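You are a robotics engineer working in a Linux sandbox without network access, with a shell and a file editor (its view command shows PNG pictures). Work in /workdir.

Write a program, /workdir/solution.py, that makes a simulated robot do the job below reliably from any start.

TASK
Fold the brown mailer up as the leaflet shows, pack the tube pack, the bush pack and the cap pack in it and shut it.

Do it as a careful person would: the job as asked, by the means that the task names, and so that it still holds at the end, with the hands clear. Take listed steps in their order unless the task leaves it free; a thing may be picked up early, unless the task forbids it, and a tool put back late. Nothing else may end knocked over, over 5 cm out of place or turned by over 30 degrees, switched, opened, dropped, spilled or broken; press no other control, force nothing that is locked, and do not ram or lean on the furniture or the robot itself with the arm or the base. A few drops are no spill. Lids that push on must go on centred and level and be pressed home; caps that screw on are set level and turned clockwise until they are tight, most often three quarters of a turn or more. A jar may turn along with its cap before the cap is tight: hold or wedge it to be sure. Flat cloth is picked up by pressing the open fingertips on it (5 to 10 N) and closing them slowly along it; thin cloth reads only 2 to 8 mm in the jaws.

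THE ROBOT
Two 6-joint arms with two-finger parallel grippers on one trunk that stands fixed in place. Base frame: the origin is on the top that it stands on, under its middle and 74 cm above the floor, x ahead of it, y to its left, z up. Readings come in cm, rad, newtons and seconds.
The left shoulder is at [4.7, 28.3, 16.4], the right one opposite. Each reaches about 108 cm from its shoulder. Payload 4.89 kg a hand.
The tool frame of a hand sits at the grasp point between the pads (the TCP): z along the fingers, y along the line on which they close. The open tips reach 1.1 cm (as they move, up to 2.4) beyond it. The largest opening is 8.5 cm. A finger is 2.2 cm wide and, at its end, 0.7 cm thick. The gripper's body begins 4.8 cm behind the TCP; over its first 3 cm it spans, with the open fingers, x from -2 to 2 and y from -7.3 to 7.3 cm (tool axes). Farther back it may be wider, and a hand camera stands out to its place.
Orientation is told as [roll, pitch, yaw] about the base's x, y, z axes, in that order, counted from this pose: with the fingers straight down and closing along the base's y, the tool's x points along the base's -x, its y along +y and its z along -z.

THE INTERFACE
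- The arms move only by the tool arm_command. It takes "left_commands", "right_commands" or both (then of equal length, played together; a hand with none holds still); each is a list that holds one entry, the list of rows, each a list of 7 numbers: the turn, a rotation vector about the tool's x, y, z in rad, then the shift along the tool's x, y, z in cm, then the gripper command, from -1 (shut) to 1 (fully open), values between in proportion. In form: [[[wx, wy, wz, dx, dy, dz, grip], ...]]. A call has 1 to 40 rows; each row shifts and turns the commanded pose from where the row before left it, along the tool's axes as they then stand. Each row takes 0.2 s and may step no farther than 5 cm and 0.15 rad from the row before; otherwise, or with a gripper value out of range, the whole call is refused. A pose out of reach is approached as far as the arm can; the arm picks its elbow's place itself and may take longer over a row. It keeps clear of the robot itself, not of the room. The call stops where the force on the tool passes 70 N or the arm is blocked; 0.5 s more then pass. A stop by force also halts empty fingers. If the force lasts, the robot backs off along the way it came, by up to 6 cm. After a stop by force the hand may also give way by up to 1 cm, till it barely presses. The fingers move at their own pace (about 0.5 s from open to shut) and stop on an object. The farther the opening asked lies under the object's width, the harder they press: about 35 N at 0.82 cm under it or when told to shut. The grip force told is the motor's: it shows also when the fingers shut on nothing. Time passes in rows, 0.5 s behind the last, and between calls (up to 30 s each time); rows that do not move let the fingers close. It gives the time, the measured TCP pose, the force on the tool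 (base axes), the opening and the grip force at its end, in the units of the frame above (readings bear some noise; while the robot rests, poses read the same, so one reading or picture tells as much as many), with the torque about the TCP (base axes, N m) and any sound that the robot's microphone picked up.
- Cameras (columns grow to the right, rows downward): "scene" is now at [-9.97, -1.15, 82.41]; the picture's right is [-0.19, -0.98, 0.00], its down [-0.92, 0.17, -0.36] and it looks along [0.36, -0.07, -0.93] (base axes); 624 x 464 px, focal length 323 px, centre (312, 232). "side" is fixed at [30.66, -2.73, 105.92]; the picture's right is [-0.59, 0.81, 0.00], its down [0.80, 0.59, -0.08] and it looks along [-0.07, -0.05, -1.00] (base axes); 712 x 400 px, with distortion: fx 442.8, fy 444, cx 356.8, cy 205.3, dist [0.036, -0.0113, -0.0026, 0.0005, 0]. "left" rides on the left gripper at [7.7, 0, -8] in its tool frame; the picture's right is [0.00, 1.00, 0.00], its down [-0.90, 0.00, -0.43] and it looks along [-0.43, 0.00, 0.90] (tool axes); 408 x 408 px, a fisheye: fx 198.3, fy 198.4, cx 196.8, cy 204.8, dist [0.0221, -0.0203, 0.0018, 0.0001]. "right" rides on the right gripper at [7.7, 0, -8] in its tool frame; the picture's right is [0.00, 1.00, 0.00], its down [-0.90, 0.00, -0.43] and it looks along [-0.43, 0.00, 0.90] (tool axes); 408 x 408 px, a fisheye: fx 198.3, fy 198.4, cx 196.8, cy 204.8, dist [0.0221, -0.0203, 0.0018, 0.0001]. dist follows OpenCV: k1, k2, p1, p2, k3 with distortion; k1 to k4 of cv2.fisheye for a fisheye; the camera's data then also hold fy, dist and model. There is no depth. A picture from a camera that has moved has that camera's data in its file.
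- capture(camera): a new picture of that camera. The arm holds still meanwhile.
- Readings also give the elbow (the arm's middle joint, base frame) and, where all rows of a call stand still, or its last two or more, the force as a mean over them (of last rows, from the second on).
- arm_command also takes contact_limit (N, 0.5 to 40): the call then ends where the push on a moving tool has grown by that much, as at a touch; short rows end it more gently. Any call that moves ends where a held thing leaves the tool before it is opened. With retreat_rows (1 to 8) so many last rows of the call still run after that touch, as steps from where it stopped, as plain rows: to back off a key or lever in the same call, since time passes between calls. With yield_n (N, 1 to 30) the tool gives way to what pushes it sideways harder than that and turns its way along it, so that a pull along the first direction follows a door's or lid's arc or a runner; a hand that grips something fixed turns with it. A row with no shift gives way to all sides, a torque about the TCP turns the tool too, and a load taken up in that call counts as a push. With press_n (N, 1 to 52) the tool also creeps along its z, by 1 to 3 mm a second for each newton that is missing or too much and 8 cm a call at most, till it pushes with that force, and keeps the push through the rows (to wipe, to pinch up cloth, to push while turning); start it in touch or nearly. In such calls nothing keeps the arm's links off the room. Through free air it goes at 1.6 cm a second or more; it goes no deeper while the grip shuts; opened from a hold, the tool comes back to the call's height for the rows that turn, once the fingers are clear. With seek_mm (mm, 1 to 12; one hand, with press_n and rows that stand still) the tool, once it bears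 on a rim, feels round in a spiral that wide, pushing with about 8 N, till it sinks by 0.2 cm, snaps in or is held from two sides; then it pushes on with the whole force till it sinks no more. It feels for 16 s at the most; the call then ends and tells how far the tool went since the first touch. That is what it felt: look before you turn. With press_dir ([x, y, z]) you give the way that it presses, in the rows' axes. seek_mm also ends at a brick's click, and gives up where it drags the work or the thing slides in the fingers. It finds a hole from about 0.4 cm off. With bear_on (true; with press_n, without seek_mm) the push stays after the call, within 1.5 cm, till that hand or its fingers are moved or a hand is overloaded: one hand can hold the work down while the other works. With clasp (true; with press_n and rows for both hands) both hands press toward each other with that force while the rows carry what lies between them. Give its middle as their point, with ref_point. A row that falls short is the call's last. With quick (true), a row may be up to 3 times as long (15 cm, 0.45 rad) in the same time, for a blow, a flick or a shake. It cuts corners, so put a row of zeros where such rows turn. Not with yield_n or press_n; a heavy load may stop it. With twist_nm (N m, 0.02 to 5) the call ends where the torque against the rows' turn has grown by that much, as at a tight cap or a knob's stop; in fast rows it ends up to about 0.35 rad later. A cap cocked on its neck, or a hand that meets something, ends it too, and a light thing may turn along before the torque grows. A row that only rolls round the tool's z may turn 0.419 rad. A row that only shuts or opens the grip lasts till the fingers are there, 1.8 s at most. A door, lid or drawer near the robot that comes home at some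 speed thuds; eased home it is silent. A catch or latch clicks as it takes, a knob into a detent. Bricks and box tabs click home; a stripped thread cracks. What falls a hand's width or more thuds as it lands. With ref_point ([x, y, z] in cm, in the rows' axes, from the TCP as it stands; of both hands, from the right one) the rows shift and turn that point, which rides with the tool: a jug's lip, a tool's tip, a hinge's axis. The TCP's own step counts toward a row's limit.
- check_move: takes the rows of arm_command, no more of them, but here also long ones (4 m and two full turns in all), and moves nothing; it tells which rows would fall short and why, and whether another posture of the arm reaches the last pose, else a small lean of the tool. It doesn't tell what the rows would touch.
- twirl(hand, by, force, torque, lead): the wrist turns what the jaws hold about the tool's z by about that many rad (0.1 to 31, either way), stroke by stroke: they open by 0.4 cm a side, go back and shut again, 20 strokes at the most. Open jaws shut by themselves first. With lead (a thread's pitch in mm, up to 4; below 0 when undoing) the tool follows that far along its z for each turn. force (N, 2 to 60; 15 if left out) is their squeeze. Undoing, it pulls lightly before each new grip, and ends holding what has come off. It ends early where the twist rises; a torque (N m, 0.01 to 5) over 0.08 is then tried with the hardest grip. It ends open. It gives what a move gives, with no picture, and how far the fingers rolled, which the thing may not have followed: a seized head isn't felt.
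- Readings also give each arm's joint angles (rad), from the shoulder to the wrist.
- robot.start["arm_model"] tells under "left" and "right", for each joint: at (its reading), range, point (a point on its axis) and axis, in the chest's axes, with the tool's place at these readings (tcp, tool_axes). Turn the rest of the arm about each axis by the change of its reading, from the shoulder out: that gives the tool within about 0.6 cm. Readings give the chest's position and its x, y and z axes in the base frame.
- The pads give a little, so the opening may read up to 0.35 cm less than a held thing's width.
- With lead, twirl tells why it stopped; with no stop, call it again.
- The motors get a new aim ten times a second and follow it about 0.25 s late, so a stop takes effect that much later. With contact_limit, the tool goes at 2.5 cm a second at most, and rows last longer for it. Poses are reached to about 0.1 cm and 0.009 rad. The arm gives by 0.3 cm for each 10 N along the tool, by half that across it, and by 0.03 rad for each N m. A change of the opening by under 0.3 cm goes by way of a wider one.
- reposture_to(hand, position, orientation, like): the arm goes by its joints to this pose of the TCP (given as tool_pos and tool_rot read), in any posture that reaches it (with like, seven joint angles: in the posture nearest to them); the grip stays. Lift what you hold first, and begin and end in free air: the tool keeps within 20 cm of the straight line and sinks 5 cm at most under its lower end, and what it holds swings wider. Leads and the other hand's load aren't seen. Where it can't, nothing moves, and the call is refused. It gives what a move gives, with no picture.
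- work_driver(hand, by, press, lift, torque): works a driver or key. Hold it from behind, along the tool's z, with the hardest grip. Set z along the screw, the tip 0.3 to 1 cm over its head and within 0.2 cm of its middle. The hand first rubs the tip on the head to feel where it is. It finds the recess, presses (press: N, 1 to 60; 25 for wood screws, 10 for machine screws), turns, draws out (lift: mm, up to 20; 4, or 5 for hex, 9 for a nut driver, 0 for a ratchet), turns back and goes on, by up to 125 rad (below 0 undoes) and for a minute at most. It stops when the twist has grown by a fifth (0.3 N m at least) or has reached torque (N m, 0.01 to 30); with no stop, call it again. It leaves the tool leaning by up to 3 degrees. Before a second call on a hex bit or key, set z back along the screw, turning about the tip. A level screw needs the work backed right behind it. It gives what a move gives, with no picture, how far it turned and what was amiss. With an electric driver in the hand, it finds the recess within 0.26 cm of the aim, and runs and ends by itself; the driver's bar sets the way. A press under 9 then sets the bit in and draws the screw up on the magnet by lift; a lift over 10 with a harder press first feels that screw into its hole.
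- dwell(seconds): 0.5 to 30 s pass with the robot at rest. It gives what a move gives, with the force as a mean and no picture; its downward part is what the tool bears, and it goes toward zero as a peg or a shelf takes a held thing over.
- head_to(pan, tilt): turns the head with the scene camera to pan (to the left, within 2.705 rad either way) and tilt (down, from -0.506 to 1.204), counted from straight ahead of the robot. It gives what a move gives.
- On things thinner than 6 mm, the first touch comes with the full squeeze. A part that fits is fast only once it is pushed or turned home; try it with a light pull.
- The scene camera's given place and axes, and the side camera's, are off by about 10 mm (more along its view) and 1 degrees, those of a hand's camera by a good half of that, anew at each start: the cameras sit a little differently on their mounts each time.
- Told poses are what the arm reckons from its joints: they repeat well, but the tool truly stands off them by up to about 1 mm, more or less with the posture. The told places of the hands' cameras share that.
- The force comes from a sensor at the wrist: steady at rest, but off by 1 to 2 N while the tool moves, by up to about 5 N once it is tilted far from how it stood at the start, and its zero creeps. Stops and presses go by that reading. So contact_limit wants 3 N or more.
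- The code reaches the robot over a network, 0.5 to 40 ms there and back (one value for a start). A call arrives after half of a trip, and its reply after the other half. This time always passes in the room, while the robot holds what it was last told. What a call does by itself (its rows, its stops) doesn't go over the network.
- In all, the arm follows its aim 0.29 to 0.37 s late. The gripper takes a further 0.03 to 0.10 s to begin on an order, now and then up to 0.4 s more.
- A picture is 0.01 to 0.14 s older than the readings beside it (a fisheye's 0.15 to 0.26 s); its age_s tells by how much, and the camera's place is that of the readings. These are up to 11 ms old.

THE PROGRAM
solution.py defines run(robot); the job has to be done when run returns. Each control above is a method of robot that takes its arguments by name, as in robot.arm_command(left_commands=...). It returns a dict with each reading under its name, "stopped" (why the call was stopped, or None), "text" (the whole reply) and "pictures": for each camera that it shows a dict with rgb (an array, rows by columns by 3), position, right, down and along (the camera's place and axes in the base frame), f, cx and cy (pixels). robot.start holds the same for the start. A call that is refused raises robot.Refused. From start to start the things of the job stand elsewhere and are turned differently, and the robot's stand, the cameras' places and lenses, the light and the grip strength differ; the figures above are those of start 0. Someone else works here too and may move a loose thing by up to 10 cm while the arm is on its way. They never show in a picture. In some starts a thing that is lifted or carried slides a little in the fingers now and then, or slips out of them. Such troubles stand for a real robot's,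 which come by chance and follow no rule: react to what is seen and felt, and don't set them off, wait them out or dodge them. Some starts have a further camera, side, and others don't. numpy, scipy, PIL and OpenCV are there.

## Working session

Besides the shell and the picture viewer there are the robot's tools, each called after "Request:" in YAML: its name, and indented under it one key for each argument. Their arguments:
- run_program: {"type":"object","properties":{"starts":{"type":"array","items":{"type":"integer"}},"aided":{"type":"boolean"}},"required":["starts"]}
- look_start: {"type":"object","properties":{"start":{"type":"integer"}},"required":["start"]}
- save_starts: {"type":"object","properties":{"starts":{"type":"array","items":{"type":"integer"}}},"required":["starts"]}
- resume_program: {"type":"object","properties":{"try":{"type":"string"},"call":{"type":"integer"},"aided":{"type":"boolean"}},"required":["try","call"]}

Start 0 reads:
clock: 0.0
left_tool_pos: [50.54, 24.26, 26.17]
left_tool_rot: [-0.002, 0.0, -0.002]
left_ft_force: [0.0, 0.0, 0.0]
left_ft_torque: [0.0, 0.0, 0.0]
left_opening: 8.51
left_gripper_force: 0.0
left_joint angles: [0.096, -0.052, 0.0, 1.841, 1.789, 1.569, 0.094]
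left_elbow: [3.69, 41.5, 58.81]
right_tool_pos: [58.57, -28.62, 30.4]
right_tool_rot: [0.0, 0.0, 0.0]
right_ft_force: [0.0, 0.0, 0.0]
right_ft_torque: [0.0, 0.0, 0.0]
right_opening: 8.51
right_gripper_force: 0.0
right_joint angles: [0.0, 0.086, 0.0, 1.592, 1.676, 1.571, 0.0]
right_elbow: [9.6, -41.29, 58.8]
chest position: [0.01, 0.01, 16.4]
chest axes: [[1.0, 0.0, 0.0], [0.0, 1.0, 0.0], [0.0, 0.0, 1.0]]
head pan, tilt: [-0.188, 1.201]
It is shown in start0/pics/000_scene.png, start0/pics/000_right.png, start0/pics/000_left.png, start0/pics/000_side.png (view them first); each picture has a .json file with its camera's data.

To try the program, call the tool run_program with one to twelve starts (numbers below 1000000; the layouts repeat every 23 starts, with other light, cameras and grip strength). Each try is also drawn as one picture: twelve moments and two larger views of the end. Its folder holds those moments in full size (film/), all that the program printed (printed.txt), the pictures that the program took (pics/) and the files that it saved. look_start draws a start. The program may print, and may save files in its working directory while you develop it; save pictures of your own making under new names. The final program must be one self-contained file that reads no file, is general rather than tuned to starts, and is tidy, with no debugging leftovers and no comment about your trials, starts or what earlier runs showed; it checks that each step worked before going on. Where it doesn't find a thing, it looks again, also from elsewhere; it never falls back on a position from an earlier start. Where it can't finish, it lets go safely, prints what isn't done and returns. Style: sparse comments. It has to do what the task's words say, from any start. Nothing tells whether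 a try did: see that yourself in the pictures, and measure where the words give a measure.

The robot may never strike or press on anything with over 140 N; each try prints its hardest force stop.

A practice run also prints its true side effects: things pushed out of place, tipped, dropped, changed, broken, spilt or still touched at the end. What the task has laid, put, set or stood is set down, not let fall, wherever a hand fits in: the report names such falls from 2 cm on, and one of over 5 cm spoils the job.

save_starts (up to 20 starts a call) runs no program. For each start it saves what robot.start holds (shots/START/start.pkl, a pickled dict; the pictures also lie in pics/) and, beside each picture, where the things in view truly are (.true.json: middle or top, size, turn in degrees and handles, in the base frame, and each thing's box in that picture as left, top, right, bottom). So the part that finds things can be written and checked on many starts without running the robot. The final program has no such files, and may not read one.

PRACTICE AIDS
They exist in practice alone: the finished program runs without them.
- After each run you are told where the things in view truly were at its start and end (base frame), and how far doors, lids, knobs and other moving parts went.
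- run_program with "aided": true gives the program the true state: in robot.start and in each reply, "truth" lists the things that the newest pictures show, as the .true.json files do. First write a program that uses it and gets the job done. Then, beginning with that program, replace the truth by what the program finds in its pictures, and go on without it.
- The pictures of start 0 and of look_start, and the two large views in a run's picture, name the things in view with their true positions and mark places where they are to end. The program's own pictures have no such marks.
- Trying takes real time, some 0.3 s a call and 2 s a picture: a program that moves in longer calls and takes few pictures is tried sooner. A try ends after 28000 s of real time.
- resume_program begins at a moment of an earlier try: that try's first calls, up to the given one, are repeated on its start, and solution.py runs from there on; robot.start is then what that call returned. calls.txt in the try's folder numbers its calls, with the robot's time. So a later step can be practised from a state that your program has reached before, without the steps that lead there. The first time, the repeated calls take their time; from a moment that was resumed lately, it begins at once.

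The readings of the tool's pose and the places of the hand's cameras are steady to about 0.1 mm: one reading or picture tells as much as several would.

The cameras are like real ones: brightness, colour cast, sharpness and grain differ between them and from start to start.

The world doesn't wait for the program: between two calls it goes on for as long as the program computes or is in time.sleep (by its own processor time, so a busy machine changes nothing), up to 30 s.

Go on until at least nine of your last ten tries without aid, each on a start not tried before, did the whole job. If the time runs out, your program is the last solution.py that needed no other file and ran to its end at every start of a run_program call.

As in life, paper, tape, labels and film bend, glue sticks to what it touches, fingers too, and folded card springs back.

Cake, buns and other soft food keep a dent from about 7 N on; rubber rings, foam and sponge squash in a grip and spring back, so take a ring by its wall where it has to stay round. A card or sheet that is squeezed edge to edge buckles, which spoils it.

```bash
cd /workdir; ls -laR . | head -50; cat start0/pics/*.json; nproc; free -g; python3 -c "import cv2, scipy, numpy; print(cv2.__version__, scipy.__version__, numpy.__version__)"
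```

```text
.:
total 16
drwxr-xr-x  4 agent agent 4096 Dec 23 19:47 .
drwxr-xr-x 22 root  root  4096 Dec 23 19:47 ..
drwxr-xr-x  2 agent agent 4096 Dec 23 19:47 pics
drwxr-xr-x  3 agent agent 4096 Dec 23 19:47 start0

./pics:
total 8
drwxr-xr-x 2 agent agent 4096 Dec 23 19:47 .
drwxr-xr-x 4 agent agent 4096 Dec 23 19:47 ..

./start0:
total 12
drwxr-xr-x 3 agent agent 4096 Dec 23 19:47 .
drwxr-xr-x 4 agent agent 4096 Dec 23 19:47 ..
drwxr-xr-x 2 agent agent 4096 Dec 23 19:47 pics

./start0/pics:
total 1224
drwxr-xr-x 2 agent agent   4096 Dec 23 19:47 .
drwxr-xr-x 3 agent agent   4096 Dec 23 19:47 ..
-rw-r--r-- 1 agent agent    268 Jan  1  1970 000_left.json
-rw-r--r-- 1 agent agent 234326 Jan  1  1970 000_left.png
-rw-r--r-- 1 agent agent    271 Jan  1  1970 000_right.json
-rw-r--r-- 1 agent agent 216321 Jan  1  1970 000_right.png
-rw-r--r-- 1 agent agent    195 Jan  1  1970 000_scene.json
-rw-r--r-- 1 agent agent 401599 Jan  1  1970 000_scene.png
-rw-r--r-- 1 agent agent    273 Jan  1  1970 000_side.json
-rw-r--r-- 1 agent agent 366969 Jan  1  1970 000_side.png
{"position": [42.76, 24.3, 34.23], "right": [0.0011, 1.0, -0.0028], "down": [0.9032, 0.0002, 0.4292], "along": [0.4292, -0.0029, -0.9032], "f": 198.3, "cx": 196.8, "cy": 204.8, "fy": 198.4, "dist": [0.0221, -0.0203, 0.0018, 0.0001], "model": "fisheye", "age_s": 0.177}{"position": [50.88, -28.58, 38.42], "right": [-0.0004, 1.0, -0.0008], "down": [0.9032, 0.0007, 0.4293], "along": [0.4293, -0.0006, -0.9032], "f": 198.3, "cx": 196.8, "cy": 204.8, "fy": 198.4, "dist": [0.0221, -0.0203, 0.0018, 0.0001], "model": "fisheye", "age_s": 0.175}{"position": [-9.97, -1.15, 82.41], "right": [-0.1875, -0.9823, 0.0], "down": [-0.9155, 0.1748, -0.3624], "along": [0.3559, -0.0679, -0.932], "f": 323.4, "cx": 312.0, "cy": 232.0, "age_s":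 0.036}{"position": [30.66, -2.73, 105.92], "right": [-0.5901, 0.8074, 0.0], "down": [0.8045, 0.588, -0.0845], "along": [-0.0683, -0.0499, -0.9964], "f": 442.8, "cx": 356.8, "cy": 205.3, "fy": 444.0, "dist": [0.036, -0.0113, -0.0026, 0.0005, 0], "model": "radial", "age_s": 0.038}2
               total        used        free      shared  buff/cache   available
Mem:               3           0           3           0           0           3
Swap:              0           0           0
4.12.0 1.16.1 2.3.5
```

View /workdir/start0/pics/000_scene.png

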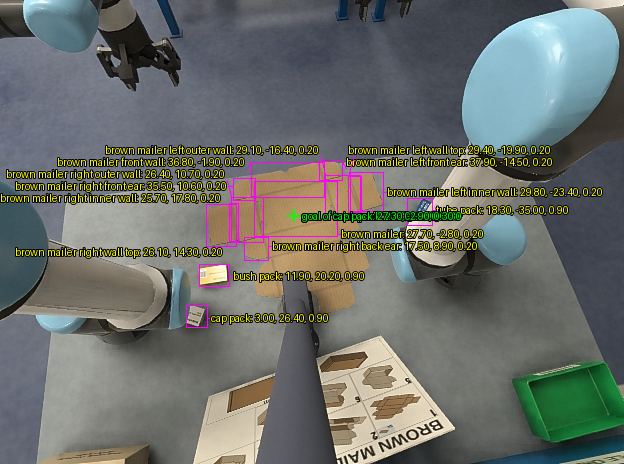

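View /workdir/start0/pics/000_side.png

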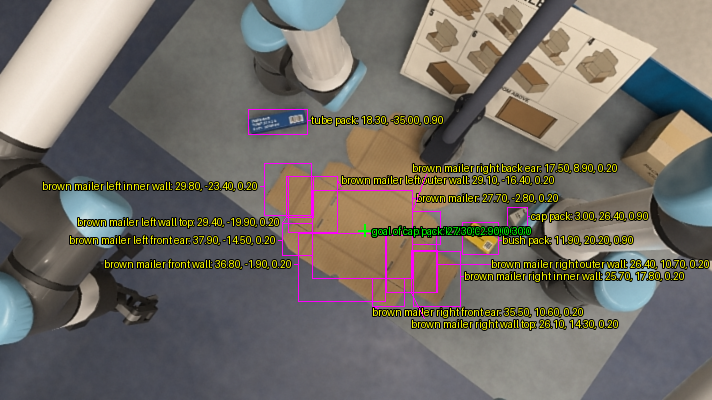

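View /workdir/start0/pics/000_left.png

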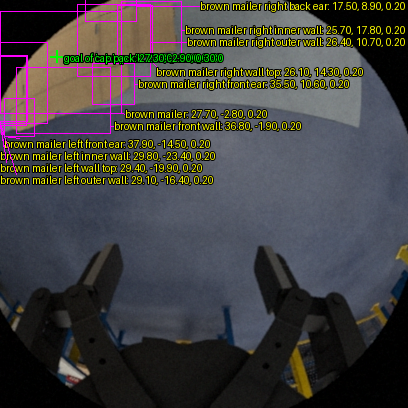

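View /workdir/start0/pics/000_right.png

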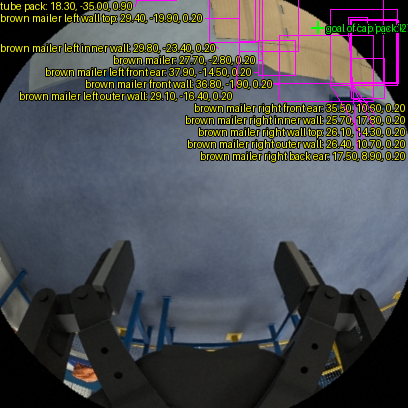

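Request:
save_starts:
  starts: [0,1,2,3,4,5,6,7,8,9,10,11]

```text
shots/0: start.pkl, pics/000_scene.true.json, pics/000_right.true.json, pics/000_left.true.json, pics/000_side.true.json
shots/1: start.pkl, pics/000_scene.true.json, pics/000_right.true.json, pics/000_left.true.json, pics/000_side.true.json
shots/2: start.pkl, pics/000_scene.true.json, pics/000_right.true.json, pics/000_left.true.json, pics/000_side.true.json
shots/3: start.pkl, pics/000_scene.true.json, pics/000_right.true.json, pics/000_left.true.json, pics/000_side.true.json
shots/4: start.pkl, pics/000_scene.true.json, pics/000_right.true.json, pics/000_left.true.json, pics/000_side.true.json
shots/5: start.pkl, pics/000_scene.true.json, pics/000_right.true.json, pics/000_left.true.json, pics/000_side.true.json
shots/6: start.pkl, pics/000_scene.true.json, pics/000_right.true.json, pics/000_left.true.json, pics/000_side.true.json
shots/7: start.pkl, pics/000_scene.true.json, pics/000_right.true.json, pics/000_left.true.json, pics/000_side.true.json
shots/8: start.pkl, pics/000_scene.true.json, pics/000_right.true.json, pics/000_left.true.json, pics/000_side.true.json
shots/9: start.pkl, pics/000_scene.true.json, pics/000_right.true.json, pics/000_left.true.json, pics/000_side.true.json
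shots/10: start.pkl, pics/000_scene.true.json, pics/000_right.true.json, pics/000_left.true.json, pics/000_side.true.json
shots/11: start.pkl, pics/000_scene.true.json, pics/000_right.true.json, pics/000_left.true.json, pics/000_side.true.json
```

```bash
cd /workdir; ls shots/0/pics; cat shots/0/pics/000_scene.true.json; echo; cat shots/0/pics/000_side.true.json; python3 -c "
import pickle
d=pickle.load(open('shots/0/start.pkl','rb'))
for k,v in d.items():
    if k!='pictures': print(k, v)
"
```

```text
000_left.json
000_left.png
000_left.true.json
000_right.json
000_right.png
000_right.true.json
000_scene.json
000_scene.png
000_scene.true.json
000_side.json
000_side.png
000_side.true.json
{"time_s": 0.0, "things": [{"name": "brown mailer", "centre": [27.7, -2.8, 0.2], "size": [20.6, 11.8, 0.3], "yaw": 96.0, "tilt": 0, "foot_top_z": [0.0, 0.3], "box": [254, 181, 337, 236]}, {"name": "tube pack", "centre": [18.3, -35.0, 0.9], "size": [13.5, 3.4, 1.7], "yaw": 138.0, "tilt": 0, "foot_top_z": [0.0, 1.7], "box": [407, 198, 432, 225]}, {"name": "brown mailer inside", "top": [27.3, -2.9, 0.3], "size": [16.2, 9.1], "yaw": 96.0}, {"name": "bush pack", "centre": [11.9, 20.2, 0.9], "size": [7.0, 4.2, 1.7], "yaw": 90.0, "tilt": 0, "foot_top_z": [0.0, 1.7], "box": [199, 264, 229, 286]}, {"name": "cap pack", "centre": [3.0, 26.4, 0.9], "size": [6.6, 4.2, 1.7], "yaw": 66.0, "tilt": 0, "foot_top_z": [0.0, 1.7], "box": [186, 305, 207, 327]}, {"name": "brown mailer right front ear", "centre": [35.5, 10.6, 0.2], "handles": [[34.9, 12.6, 0.2]], "moves": "turns", "axis": [1.0, 0.1, 0.0], "pivot": [35.9, 8.0, 0.2], "now": -0.0, "shut_open": [90.0, 0.0], "box": [233, 178, 255, 200]}, {"name": "brown mailer right inner wall", "centre": [25.7, 17.8, 0.2], "handles": [[25.5, 20.2, 0.2]], "moves":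 "turns", "axis": [1.0, 0.1, 0.0], "pivot": [26.0, 14.6, 0.2], "now": 0.0, "shut_open": [90.0, 0.0], "box": [206, 204, 236, 246]}, {"name": "brown mailer right wall top", "centre": [26.1, 14.3, 0.2], "moves": "turns", "axis": [1.0, 0.1, 0.0], "pivot": [26.1, 13.9, 0.2], "now": 0.0, "shut_open": [90.0, 0.0], "box": [229, 203, 238, 241]}, {"name": "brown mailer right outer wall", "centre": [26.4, 10.7, 0.2], "moves": "turns", "axis": [1.0, 0.1, 0.0], "pivot": [26.7, 7.5, 0.2], "now": -0.0, "shut_open": [90.0, 0.0], "box": [231, 197, 263, 242]}, {"name": "brown mailer left front ear", "centre": [37.9, -14.5, 0.2], "handles": [[37.8, -16.6, 0.2]], "moves": "turns", "axis": [-1.0, -0.1, 0.0], "pivot": [37.9, -11.9, 0.2], "now": -0.0, "shut_open": [90.0, 0.0], "box": [319, 161, 342, 180]}, {"name": "brown mailer front wall", "centre": [36.8, -1.9, 0.2], "moves": "turns", "axis": [0.1, -1.0, 0.0], "pivot": [33.6, -2.3, 0.2], "now": 0.0, "shut_open": [90.0, 0.0], "box": [251, 162, 324, 197]}, {"name": "brown mailer left inner wall", "centre": [29.8, -23.4, 0.2], "handles": [[30.0, -25.9, 0.2]], "moves": "turns", "axis": [-1.0, -0.1, 0.0], "pivot": [29.5, -20.3, 0.2], "now": 0.0, "shut_open": [90.0, 0.0], "box": [350, 172, 383, 211]}, {"name": "brown mailer left wall top", "centre": [29.4, -19.9, 0.2], "moves": "turns", "axis": [-1.0, -0.1, 0.0], "pivot": [29.4, -19.6, 0.2], "now": 0.0, "shut_open": [90.0, 0.0], "box": [348, 176, 361, 212]}, {"name": "brown mailer left outer wall", "centre": [29.1, -16.4, 0.2], "moves": "turns", "axis": [-1.0, -0.1, 0.0], "pivot": [28.7, -13.1, 0.2], "now": -0.0, "shut_open": [90.0, 0.0], "box": [325, 175, 360, 218]}, {"name": "brown mailer right back ear", "centre": [17.5, 8.9, 0.2], "handles": [[17.7, 10.9, 0.2]], "moves": "turns", "axis": [1.0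, 0.1, 0.0], "pivot": [17.6, 6.2, 0.2], "now": 0.0, "shut_open": [90.0, 0.0], "box": [244, 237, 268, 260]}]}
{"time_s": 0.0, "things": [{"name": "brown mailer", "centre": [27.7, -2.8, 0.2], "size": [20.6, 11.8, 0.3], "yaw": 96.0, "tilt": 0, "foot_top_z": [0.0, 0.3], "box": [312, 190, 412, 278]}, {"name": "tube pack", "centre": [18.3, -35.0, 0.9], "size": [13.5, 3.4, 1.7], "yaw": 138.0, "tilt": 0, "foot_top_z": [0.0, 1.7], "box": [248, 109, 307, 134]}, {"name": "brown mailer inside", "top": [27.3, -2.9, 0.3], "size": [16.2, 9.1], "yaw": 96.0}, {"name": "bush pack", "centre": [11.9, 20.2, 0.9], "size": [7.0, 4.2, 1.7], "yaw": 90.0, "tilt": 0, "foot_top_z": [0.0, 1.7], "box": [462, 222, 498, 254]}, {"name": "cap pack", "centre": [3.0, 26.4, 0.9], "size": [6.6, 4.2, 1.7], "yaw": 66.0, "tilt": 0, "foot_top_z": [0.0, 1.7], "box": [507, 207, 527, 227]}, {"name": "brown mailer right front ear", "centre": [35.5, 10.6, 0.2], "handles": [[34.9, 12.6, 0.2]], "moves": "turns", "axis": [1.0, 0.1, 0.0], "pivot": [35.9, 8.0, 0.2], "now": -0.0, "shut_open": [90.0, 0.0], "box": [372, 278, 404, 306]}, {"name": "brown mailer right inner wall", "centre": [25.7, 17.8, 0.2], "handles": [[25.5, 20.2, 0.2]], "moves": "turns", "axis": [1.0, 0.1, 0.0], "pivot": [26.0, 14.6, 0.2], "now": 0.0, "shut_open": [90.0, 0.0], "box": [413, 251, 460, 306]}, {"name": "brown mailer right wall top", "centre": [26.1, 14.3, 0.2], "moves": "turns", "axis": [1.0, 0.1, 0.0], "pivot": [26.1, 13.9, 0.2], "now": 0.0, "shut_open": [90.0, 0.0], "box": [411, 250, 437, 292]}, {"name": "brown mailer right outer wall", "centre": [26.4, 10.7, 0.2], "moves": "turns", "axis": [1.0, 0.1, 0.0], "pivot": [26.7, 7.5, 0.2], "now": -0.0, "shut_open": [90.0, 0.0], "box": [386, 235, 436, 292]}, {"name": "brown mailer left front ear", "centre":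 [37.9, -14.5, 0.2], "handles": [[37.8, -16.6, 0.2]], "moves": "turns", "axis": [-1.0, -0.1, 0.0], "pivot": [37.9, -11.9, 0.2], "now": -0.0, "shut_open": [90.0, 0.0], "box": [282, 223, 312, 255]}, {"name": "brown mailer front wall", "centre": [36.8, -1.9, 0.2], "moves": "turns", "axis": [0.1, -1.0, 0.0], "pivot": [33.6, -2.3, 0.2], "now": 0.0, "shut_open": [90.0, 0.0], "box": [298, 233, 385, 301]}, {"name": "brown mailer left inner wall", "centre": [29.8, -23.4, 0.2], "handles": [[30.0, -25.9, 0.2]], "moves": "turns", "axis": [-1.0, -0.1, 0.0], "pivot": [29.5, -20.3, 0.2], "now": 0.0, "shut_open": [90.0, 0.0], "box": [264, 163, 311, 215]}, {"name": "brown mailer left wall top", "centre": [29.4, -19.9, 0.2], "moves": "turns", "axis": [-1.0, -0.1, 0.0], "pivot": [29.4, -19.6, 0.2], "now": 0.0, "shut_open": [90.0, 0.0], "box": [286, 176, 313, 217]}, {"name": "brown mailer left outer wall", "centre": [29.1, -16.4, 0.2], "moves": "turns", "axis": [-1.0, -0.1, 0.0], "pivot": [28.7, -13.1, 0.2], "now": -0.0, "shut_open": [90.0, 0.0], "box": [288, 176, 337, 232]}, {"name": "brown mailer right back ear", "centre": [17.5, 8.9, 0.2], "handles": [[17.7, 10.9, 0.2]], "moves": "turns", "axis": [1.0, 0.1, 0.0], "pivot": [17.6, 6.2, 0.2], "now": 0.0, "shut_open": [90.0, 0.0], "box": [412, 211, 440, 244]}]}stopped None
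text clock: 0.0
left_tool_pos: [50.54, 24.26, 26.17]
left_tool_rot: [-0.002, 0.0, -0.002]
left_ft_force: [0.0, 0.0, 0.0]
left_ft_torque: [0.0, 0.0, 0.0]
left_opening: 8.51
left_gripper_force: 0.0
left_joint angles: [0.096, -0.052, 0.0, 1.841, 1.789, 1.569, 0.094]
left_elbow: [3.69, 41.5, 58.81]
right_tool_pos: [58.57, -28.62, 30.4]
right_tool_rot: [0.0, 0.0, 0.0]
right_ft_force: [0.0, 0.0, 0.0]
right_ft_torque: [0.0, 0.0, 0.0]
right_opening: 8.51
right_gripper_force: 0.0
right_joint angles: [0.0, 0.086, 0.0, 1.592, 1.676, 1.571, 0.0]
right_elbow: [9.6, -41.29, 58.8]
chest position: [0.01, 0.01, 16.4]
chest axes: [[1.0, 0.0, 0.0], [0.0, 1.0, 0.0], [0.0, 0.0, 1.0]]
head pan, tilt: [-0.188, 1.201]
clock 0.0
left_tool_pos [50.54, 24.26, 26.17]
left_tool_rot [-0.002, 0.0, -0.002]
left_ft_force [0.0, 0.0, 0.0]
left_ft_torque [0.0, 0.0, 0.0]
left_opening 8.51
left_gripper_force 0.0
left_joint angles [0.096, -0.052, 0.0, 1.841, 1.789, 1.569, 0.094]
left_elbow [3.69, 41.5, 58.81]
right_tool_pos [58.57, -28.62, 30.4]
right_tool_rot [0.0, 0.0, 0.0]
right_ft_force [0.0, 0.0, 0.0]
right_ft_torque [0.0, 0.0, 0.0]
right_opening 8.51
right_gripper_force 0.0
right_joint angles [0.0, 0.086, 0.0, 1.592, 1.676, 1.571, 0.0]
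right_elbow [9.6, -41.29, 58.8]
chest position [0.01, 0.01, 16.4]
chest axes [[1.0, 0.0, 0.0], [0.0, 1.0, 0.0], [0.0, 0.0, 1.0]]
head pan, tilt [-0.188, 1.201]
arm_model {'left': {'at': [0.09529, -0.05288, 0.0, 1.84132, 1.78809, 1.56975, 0.09372], 'range': [[-2.96706, 2.96706], [-1.65806, 1.95477], [0.0, 0.0], [0.03491, 2.86234], [-1.15192, 4.76475], [-2.96706, 2.96706], [-3.05433, 3.05433]], 'point': [[6.0, 42.0, 0.0], [4.69, 28.26, 0.0], [4.69, 28.26, 0.0], [3.7, 41.52, 42.44], [41.8, 37.88, 33.98], [40.59, 25.23, 33.98], [50.54, 24.27, 23.98]], 'axis': [[0.0, 0.0, -1.0], [0.0951, 0.9955, 0.0], [0.0, 0.0, 0.0], [0.0951, 0.9955, 0.0], [-0.0951, -0.9955, 0.0], [0.9955, -0.0951, -0.0002], [0.0003, 0.0011, 1.0]], 'slides': [False, False, False, False, False, False, False], 'tcp': [50.54, 24.26, 9.78], 'tool_axes': [[-1.0, 0.0016, 0.0003], [0.0016, 1.0, -0.0011], [-0.0003, -0.0011, -1.0]]}, 'right': {'at': [-0.00052, 0.08465, 0.0, 1.59174, 1.67587, 1.57027, -0.00052], 'range': [[-2.96706, 2.96706], [-1.65806, 1.95477], [0.0, 0.0], [0.03491, 2.86234], [-1.15192, 4.76475], [-2.96706, 2.96706], [-3.05433, 3.05433]], 'point': [[6.0, -42.0, 0.0], [6.01, -28.2, 0.0], [6.01, -28.2, 0.0], [9.59, -41.3, 42.35], [48.58, -41.33, 38.22], [48.58, -28.63, 38.22], [58.58, -28.63, 28.22]], 'axis': [[0.0, 0.0, 1.0], [0.0006, 1.0, 0.0], [0.0, 0.0, 0.0], [0.0006, 1.0, 0.0], [-0.0006, -1.0, 0.0], [-1.0, 0.0006, 0.0005], [-0.0005, 0.0006, -1.0]], 'slides': [False, False, False, False, False, False, False], 'tcp': [58.57, -28.62, 14.01], 'tool_axes': [[-1.0, 0.0001, 0.0005], [0.0001, 1.0, 0.0006], [-0.0005, 0.0006, -1.0]]}}
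```

```bash
cd /workdir; ls shots/*/pics | head -5; python3 -c "
import pickle, json, numpy as np, cv2,glob,os
ims=[]
for s in range(12):
    d=pickle.load(open(f'shots/{s}/start.pkl','rb'))
    print(s, list(d['pictures'].keys()), d['left_tool_pos'], d['right_tool_pos'], d['head pan, tilt'], d['pictures']['scene']['position'], d['chest position'], d['pictures']['scene']['rgb'].shape, d['pictures']['scene']['f'])
    t={}
    for f in glob.glob(f'shots/{s}/pics/*.true.json'):
        for x in json.load(open(f))['things']: t[x['name']]=x
    for n,x in t.items():
        if 'size' in x: print('    ',n,x.get('centre',x.get('top')),x['size'],x['yaw'])
    ims.append(cv2.resize(d['pictures']['scene']['rgb'],(624,464)))
M=np.vstack([np.hstack(ims[i*3:i*3+3]) for i in range(4)])
cv2.imwrite('pics/m.png',M[:,:,::-1])
"
```

```text
shots/0/pics:
000_left.json
000_left.png
000_left.true.json
000_right.json
0 ['scene', 'right', 'left', 'side'] [50.54, 24.26, 26.17] [58.57, -28.62, 30.4] [-0.188, 1.201] [-9.97 -1.15 82.41] [0.01, 0.01, 16.4] (464, 624, 3) 323.4
     brown mailer [27.7, -2.8, 0.2] [20.6, 11.8, 0.3] 96.0
     tube pack [18.3, -35.0, 0.9] [13.5, 3.4, 1.7] 138.0
     brown mailer inside [27.3, -2.9, 0.3] [16.2, 9.1] 96.0
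     bush pack [11.9, 20.2, 0.9] [7.0, 4.2, 1.7] 90.0
     cap pack [3.0, 26.4, 0.9] [6.6, 4.2, 1.7] 66.0
1 ['scene', 'right', 'left', 'side'] [50.38, 44.1, 23.4] [54.78, -12.02, 29.79] [-0.012, 1.213] [-9.980e+00 -8.000e-02  8.233e+01] [-0.01, -0.01, 16.39] (464, 624, 3) 318.6
     brown mailer [30.1, 3.5, 0.2] [20.6, 11.8, 0.3] 100.0
     tube pack [22.3, -37.5, 0.9] [13.5, 3.4, 1.7] 138.0
     brown mailer inside [29.7, 3.4, 0.3] [16.2, 9.1] 100.0
     bush pack [24.1, 33.9, 0.9] [7.0, 4.2, 1.7] 41.0
     cap pack [6.8, 28.3, 0.9] [6.6, 4.2, 1.7] 148.0
2 ['scene', 'right', 'left', 'side'] [55.92, 30.33, 31.94] [53.74, -16.05, 29.31] [-0.159, 1.25] [-10.39  -0.9   82.11] [0.0, -0.01, 16.42] (464, 624, 3) 250.8
     brown mailer [18.8, 1.1, 0.2] [20.6, 11.8, 0.3] 69.0
     tube pack [25.7, -44.9, 0.9] [13.5, 3.4, 1.7] -99.0
     brown mailer inside [18.4, 1.2, 0.3] [16.2, 9.1] 69.0
     bush pack [22.3, 28.7, 0.9] [7.0, 4.2, 1.7] -87.0
     cap pack [5.8, 28.8, 0.9] [6.6, 4.2, 1.7] -68.0
3 ['scene', 'right', 'left', 'side'] [54.42, 25.47, 30.5] [69.09, -34.84, 25.68] [-0.063, 1.047] [-8.59 -0.47 83.45] [-0.01, -0.01, 16.41] (464, 624, 3) 234.9
     brown mailer [23.0, -5.2, 0.2] [20.6, 11.8, 0.3] 72.0
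     tube pack [27.6, -39.1, 0.9] [13.5, 3.4, 1.7] 12.0
     brown mailer inside [22.7, -5.0, 0.3] [16.2, 9.1] 72.0
     bush pack [6.7, 19.9, 0.9] [7.0, 4.2, 1.7] 172.0
     cap pack [23.2, 27.9, 0.9] [6.6, 4.2, 1.7] 78.0
4 ['scene', 'right', 'left', 'side'] [53.09, 18.22, 23.55] [65.41, -42.79, 26.43] [-0.311, 1.07] [-9.11 -2.22 83.28] [0.0, 0.01, 16.41] (464, 624, 3) 256.9
     brown mailer [18.3, -5.5, 0.2] [20.6, 11.8, 0.3] 80.0
     tube pack [23.2, -55.7, 0.9] [13.5, 3.4, 1.7] -28.0
     brown mailer inside [17.9, -5.4, 0.3] [16.2, 9.1] 80.0
     bush pack [23.4, 31.7, 0.9] [7.0, 4.2, 1.7] 175.0
     cap pack [28.5, 23.3, 0.9] [6.6, 4.2, 1.7] 167.0
5 ['scene', 'right', 'left', 'side'] [49.56, 63.75, 34.07] [56.11, 0.86, 30.49] [0.253, 1.147] [-9.61  1.65 82.76] [0.01, 0.0, 16.4] (464, 624, 3) 269.1
     brown mailer [20.0, 15.0, 0.2] [20.6, 11.8, 0.3] 97.0
     tube pack [22.0, -27.3, 0.9] [13.5, 3.4, 1.7] 20.0
     brown mailer inside [19.6, 14.9, 0.3] [16.2, 9.1] 97.0
     bush pack [24.9, 40.5, 0.9] [7.0, 4.2, 1.7] 151.0
     cap pack [33.9, 32.2, 0.9] [6.6, 4.2, 1.7] -157.0
6 ['scene', 'right', 'left', 'side'] [19.76, 77.67, 29.71] [47.44, 2.05, 25.58] [0.087, 1.213] [-10.     0.53  82.33] [-0.02, -0.01, 16.42] (464, 624, 3) 313.5
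     brown mailer [21.3, 1.4, 0.2] [20.6, 11.8, 0.3] 117.0
     tube pack [15.3, -29.5, 0.9] [13.5, 3.4, 1.7] 170.0
     brown mailer inside [20.9, 1.2, 0.3] [16.2, 9.1] 117.0
     bush pack [27.5, 36.5, 0.9] [7.0, 4.2, 1.7] 176.0
     cap pack [17.1, 36.2, 0.9] [6.6, 4.2, 1.7] 58.0
7 ['scene', 'right', 'left', 'side'] [54.31, 14.23, 33.74] [49.95, -25.5, 28.08] [-0.29, 1.246] [-10.52  -1.64  82.14] [-0.0, 0.0, 16.4] (464, 624, 3) 302.7
     brown mailer [18.9, -4.8, 0.2] [20.6, 11.8, 0.3] 104.0
     tube pack [20.3, -44.9, 0.9] [13.5, 3.4, 1.7] -119.0
     brown mailer inside [18.5, -4.9, 0.3] [16.2, 9.1] 104.0
     bush pack [18.7, 25.1, 0.9] [7.0, 4.2, 1.7] 15.0
     cap pack [5.9, 22.8, 0.9] [6.6, 4.2, 1.7] -15.0
8 ['scene', 'right', 'left', 'side'] [59.79, 47.46, 30.82] [55.8, -5.78, 30.49] [-0.122, 1.23] [-10.17  -0.72  82.23] [0.02, -0.01, 16.4] (464, 624, 3) 239.1
     brown mailer [19.0, 3.9, 0.2] [20.6, 11.8, 0.3] 115.0
     tube pack [22.8, -44.2, 0.9] [13.5, 3.4, 1.7] 91.0
     brown mailer inside [18.6, 3.7, 0.3] [16.2, 9.1] 115.0
     bush pack [26.5, 30.3, 0.9] [7.0, 4.2, 1.7] -159.0
     cap pack [14.6, 31.8, 0.9] [6.6, 4.2, 1.7] 155.0
9 ['scene', 'right', 'left', 'side'] [51.87, 21.44, 23.74] [52.4, -19.98, 26.9] [0.178, 1.182] [-9.8   1.11 82.53] [0.0, -0.02, 16.39] (464, 624, 3) 237.2
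     brown mailer [20.9, 6.8, 0.2] [20.6, 11.8, 0.3] -125.0
     tube pack [25.8, 37.5, 0.9] [13.5, 3.4, 1.7] -92.0
     brown mailer inside [21.2, 6.5, 0.3] [16.2, 9.1] -125.0
     bush pack [9.9, -20.8, 0.9] [7.0, 4.2, 1.7] -33.0
     cap pack [17.2, -33.4, 0.9] [6.6, 4.2, 1.7] 121.0
     leaflet [55.8, 9.5, 13.3] [42.0, 19.3, 26.5] -75.0
     supply carton [63.5, -41.0, 5.0] [19.0, 12.0, 10.0] -94.0
10 ['scene', 'right', 'left', 'side'] [44.24, 47.35, 30.91] [38.7, 3.33, 33.82] [-0.159, 1.187] [-9.83 -0.98 82.49] [-0.01, 0.01, 16.41] (464, 624, 3) 307.0
     brown mailer [15.6, -1.0, 0.2] [20.6, 11.8, 0.3] 70.0
     tube pack [0.4, -27.2, 0.9] [13.5, 3.4, 1.7] 123.0
     brown mailer inside [15.2, -0.9, 0.3] [16.2, 9.1] 70.0
     bush pack [20.8, 31.3, 0.9] [7.0, 4.2, 1.7] -6.0
     cap pack [0.2, 29.1, 0.9] [6.6, 4.2, 1.7] 9.0
11 ['scene', 'right', 'left', 'side'] [43.78, 48.16, 32.48] [55.61, -7.44, 29.03] [-0.023, 1.084] [-8.87 -0.17 83.18] [0.0, 0.0, 16.38] (464, 624, 3) 310.2
     brown mailer [22.5, 7.4, 0.2] [20.6, 11.8, 0.3] 106.0
     tube pack [19.4, -41.3, 0.9] [13.5, 3.4, 1.7] -107.0
     brown mailer inside [22.1, 7.3, 0.3] [16.2, 9.1] 106.0
     bush pack [29.8, 40.9, 0.9] [7.0, 4.2, 1.7] 144.0
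     cap pack [29.5, 30.4, 0.9] [6.6, 4.2, 1.7] 43.0
```

View /workdir/pics/m.png

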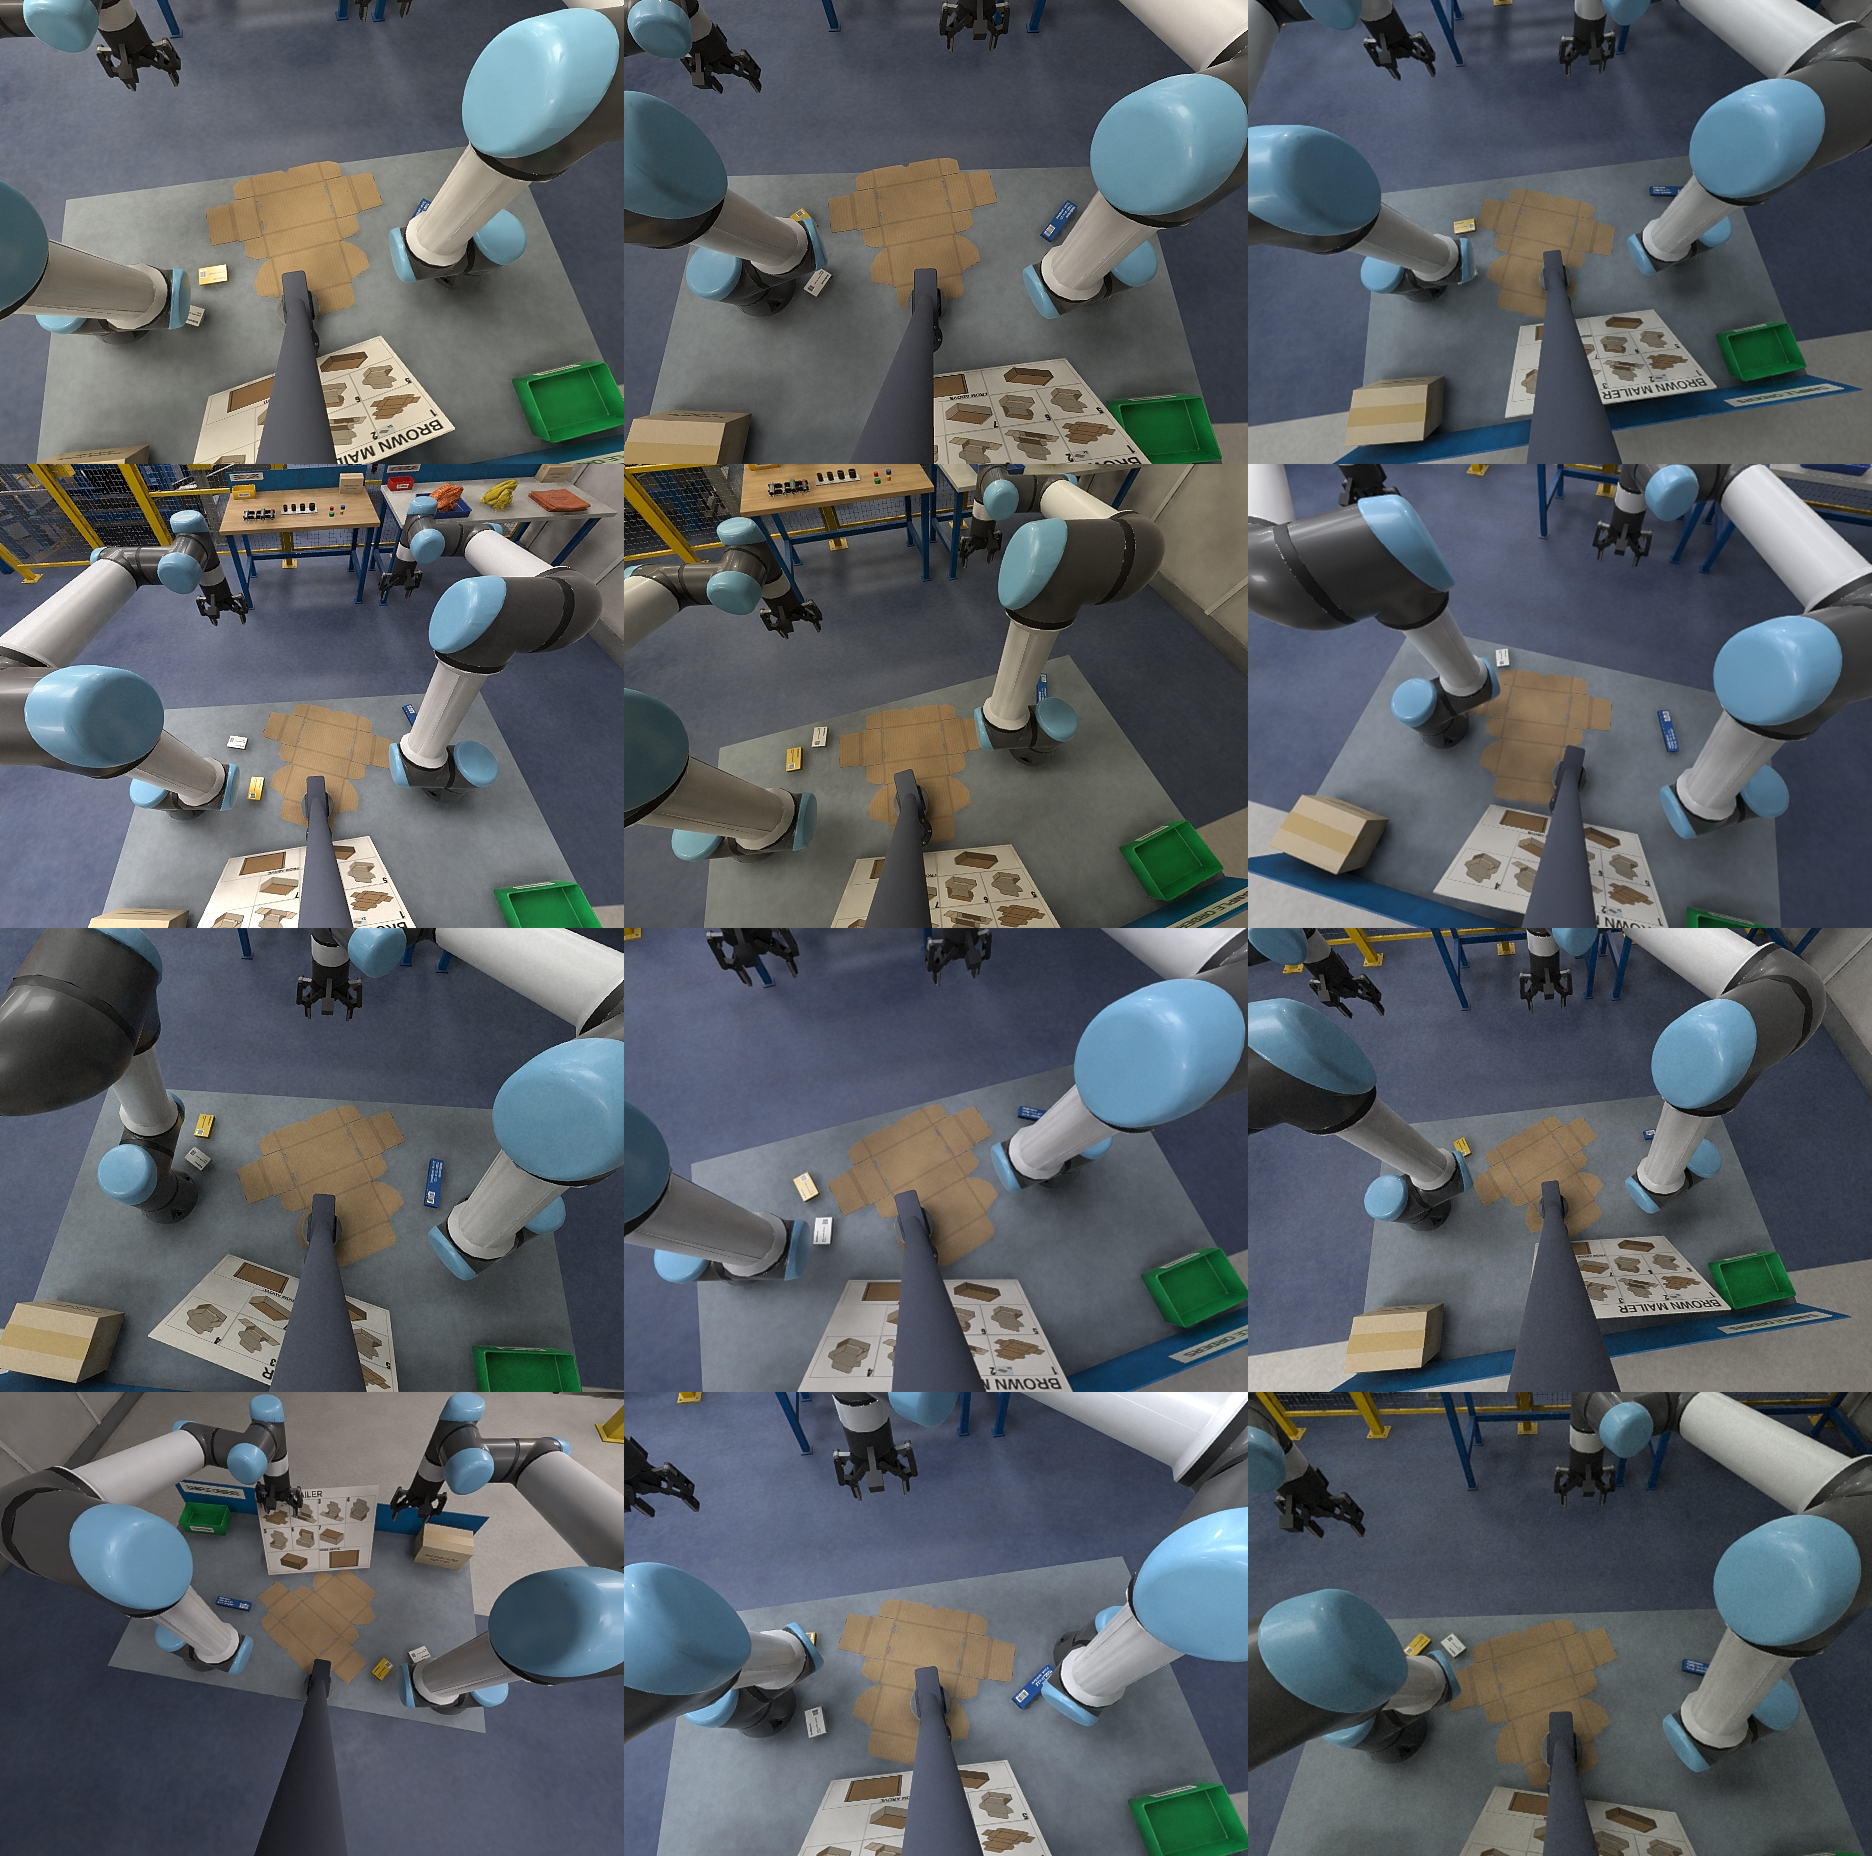

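Request:
save_starts:
  starts: [12,13,14,15,16,17,18,19,20,21,22,23,24,32,46,55]

```text
shots/12: start.pkl, pics/000_scene.true.json, pics/000_right.true.json, pics/000_left.true.json, pics/000_side.true.json
shots/13: start.pkl, pics/000_scene.true.json, pics/000_right.true.json, pics/000_left.true.json, pics/000_side.true.json
shots/14: start.pkl, pics/000_scene.true.json, pics/000_right.true.json, pics/000_left.true.json, pics/000_side.true.json
shots/15: start.pkl, pics/000_scene.true.json, pics/000_right.true.json, pics/000_left.true.json, pics/000_side.true.json
shots/16: start.pkl, pics/000_scene.true.json, pics/000_right.true.json, pics/000_left.true.json, pics/000_side.true.json
shots/17: start.pkl, pics/000_scene.true.json, pics/000_right.true.json, pics/000_left.true.json, pics/000_side.true.json
shots/18: start.pkl, pics/000_scene.true.json, pics/000_right.true.json, pics/000_left.true.json, pics/000_side.true.json
shots/19: start.pkl, pics/000_scene.true.json, pics/000_right.true.json, pics/000_left.true.json, pics/000_side.true.json
shots/20: start.pkl, pics/000_scene.true.json, pics/000_right.true.json, pics/000_left.true.json, pics/000_side.true.json
shots/21: start.pkl, pics/000_scene.true.json, pics/000_right.true.json, pics/000_left.true.json, pics/000_side.true.json
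shots/22: start.pkl, pics/000_scene.true.json, pics/000_right.true.json, pics/000_left.true.json, pics/000_side.true.json
shots/23: start.pkl, pics/000_scene.true.json, pics/000_right.true.json, pics/000_left.true.json, pics/000_side.true.json
shots/24: start.pkl, pics/000_scene.true.json, pics/000_right.true.json, pics/000_left.true.json, pics/000_side.true.json
shots/32: start.pkl, pics/000_scene.true.json, pics/000_right.true.json, pics/000_left.true.json, pics/000_side.true.json
shots/46: start.pkl, pics/000_scene.true.json, pics/000_right.true.json, pics/000_left.true.json, pics/000_side.true.json
shots/55: start.pkl, pics/000_scene.true.json, pics/000_right.true.json, pics/000_left.true.json, pics/000_side.true.json
```

```bash
cd /workdir; python3 -c "
import pickle, json, numpy as np, cv2,glob,os
ims=[]
for s in [0,1,2,3,4,5,6,9]:
    d=pickle.load(open(f'shots/{s}/start.pkl','rb'))
    r=d['pictures']['side']['rgb']; print(r.shape, d['pictures']['side']['position'])
    ims.append(cv2.resize(r,(890,500)))
M=np.vstack([np.hstack(ims[i*2:i*2+2]) for i in range(4)])
cv2.imwrite('pics/m.png',M[:,:,::-1])
"
```

```text
(400, 712, 3) [ 30.66  -2.73 105.92]
(400, 712, 3) [ 47.05   4.49 110.91]
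(400, 712, 3) [ 38.93  -0.45 113.75]
(400, 712, 3) [ 41.86  -0.99 110.66]
(400, 712, 3) [ 41.2  -15.81 113.42]
(400, 712, 3) [ 46.82  -3.37 112.95]
(400, 712, 3) [ 42.8    6.99 118.56]
(400, 712, 3) [ -1.8   -3.87 109.91]
```

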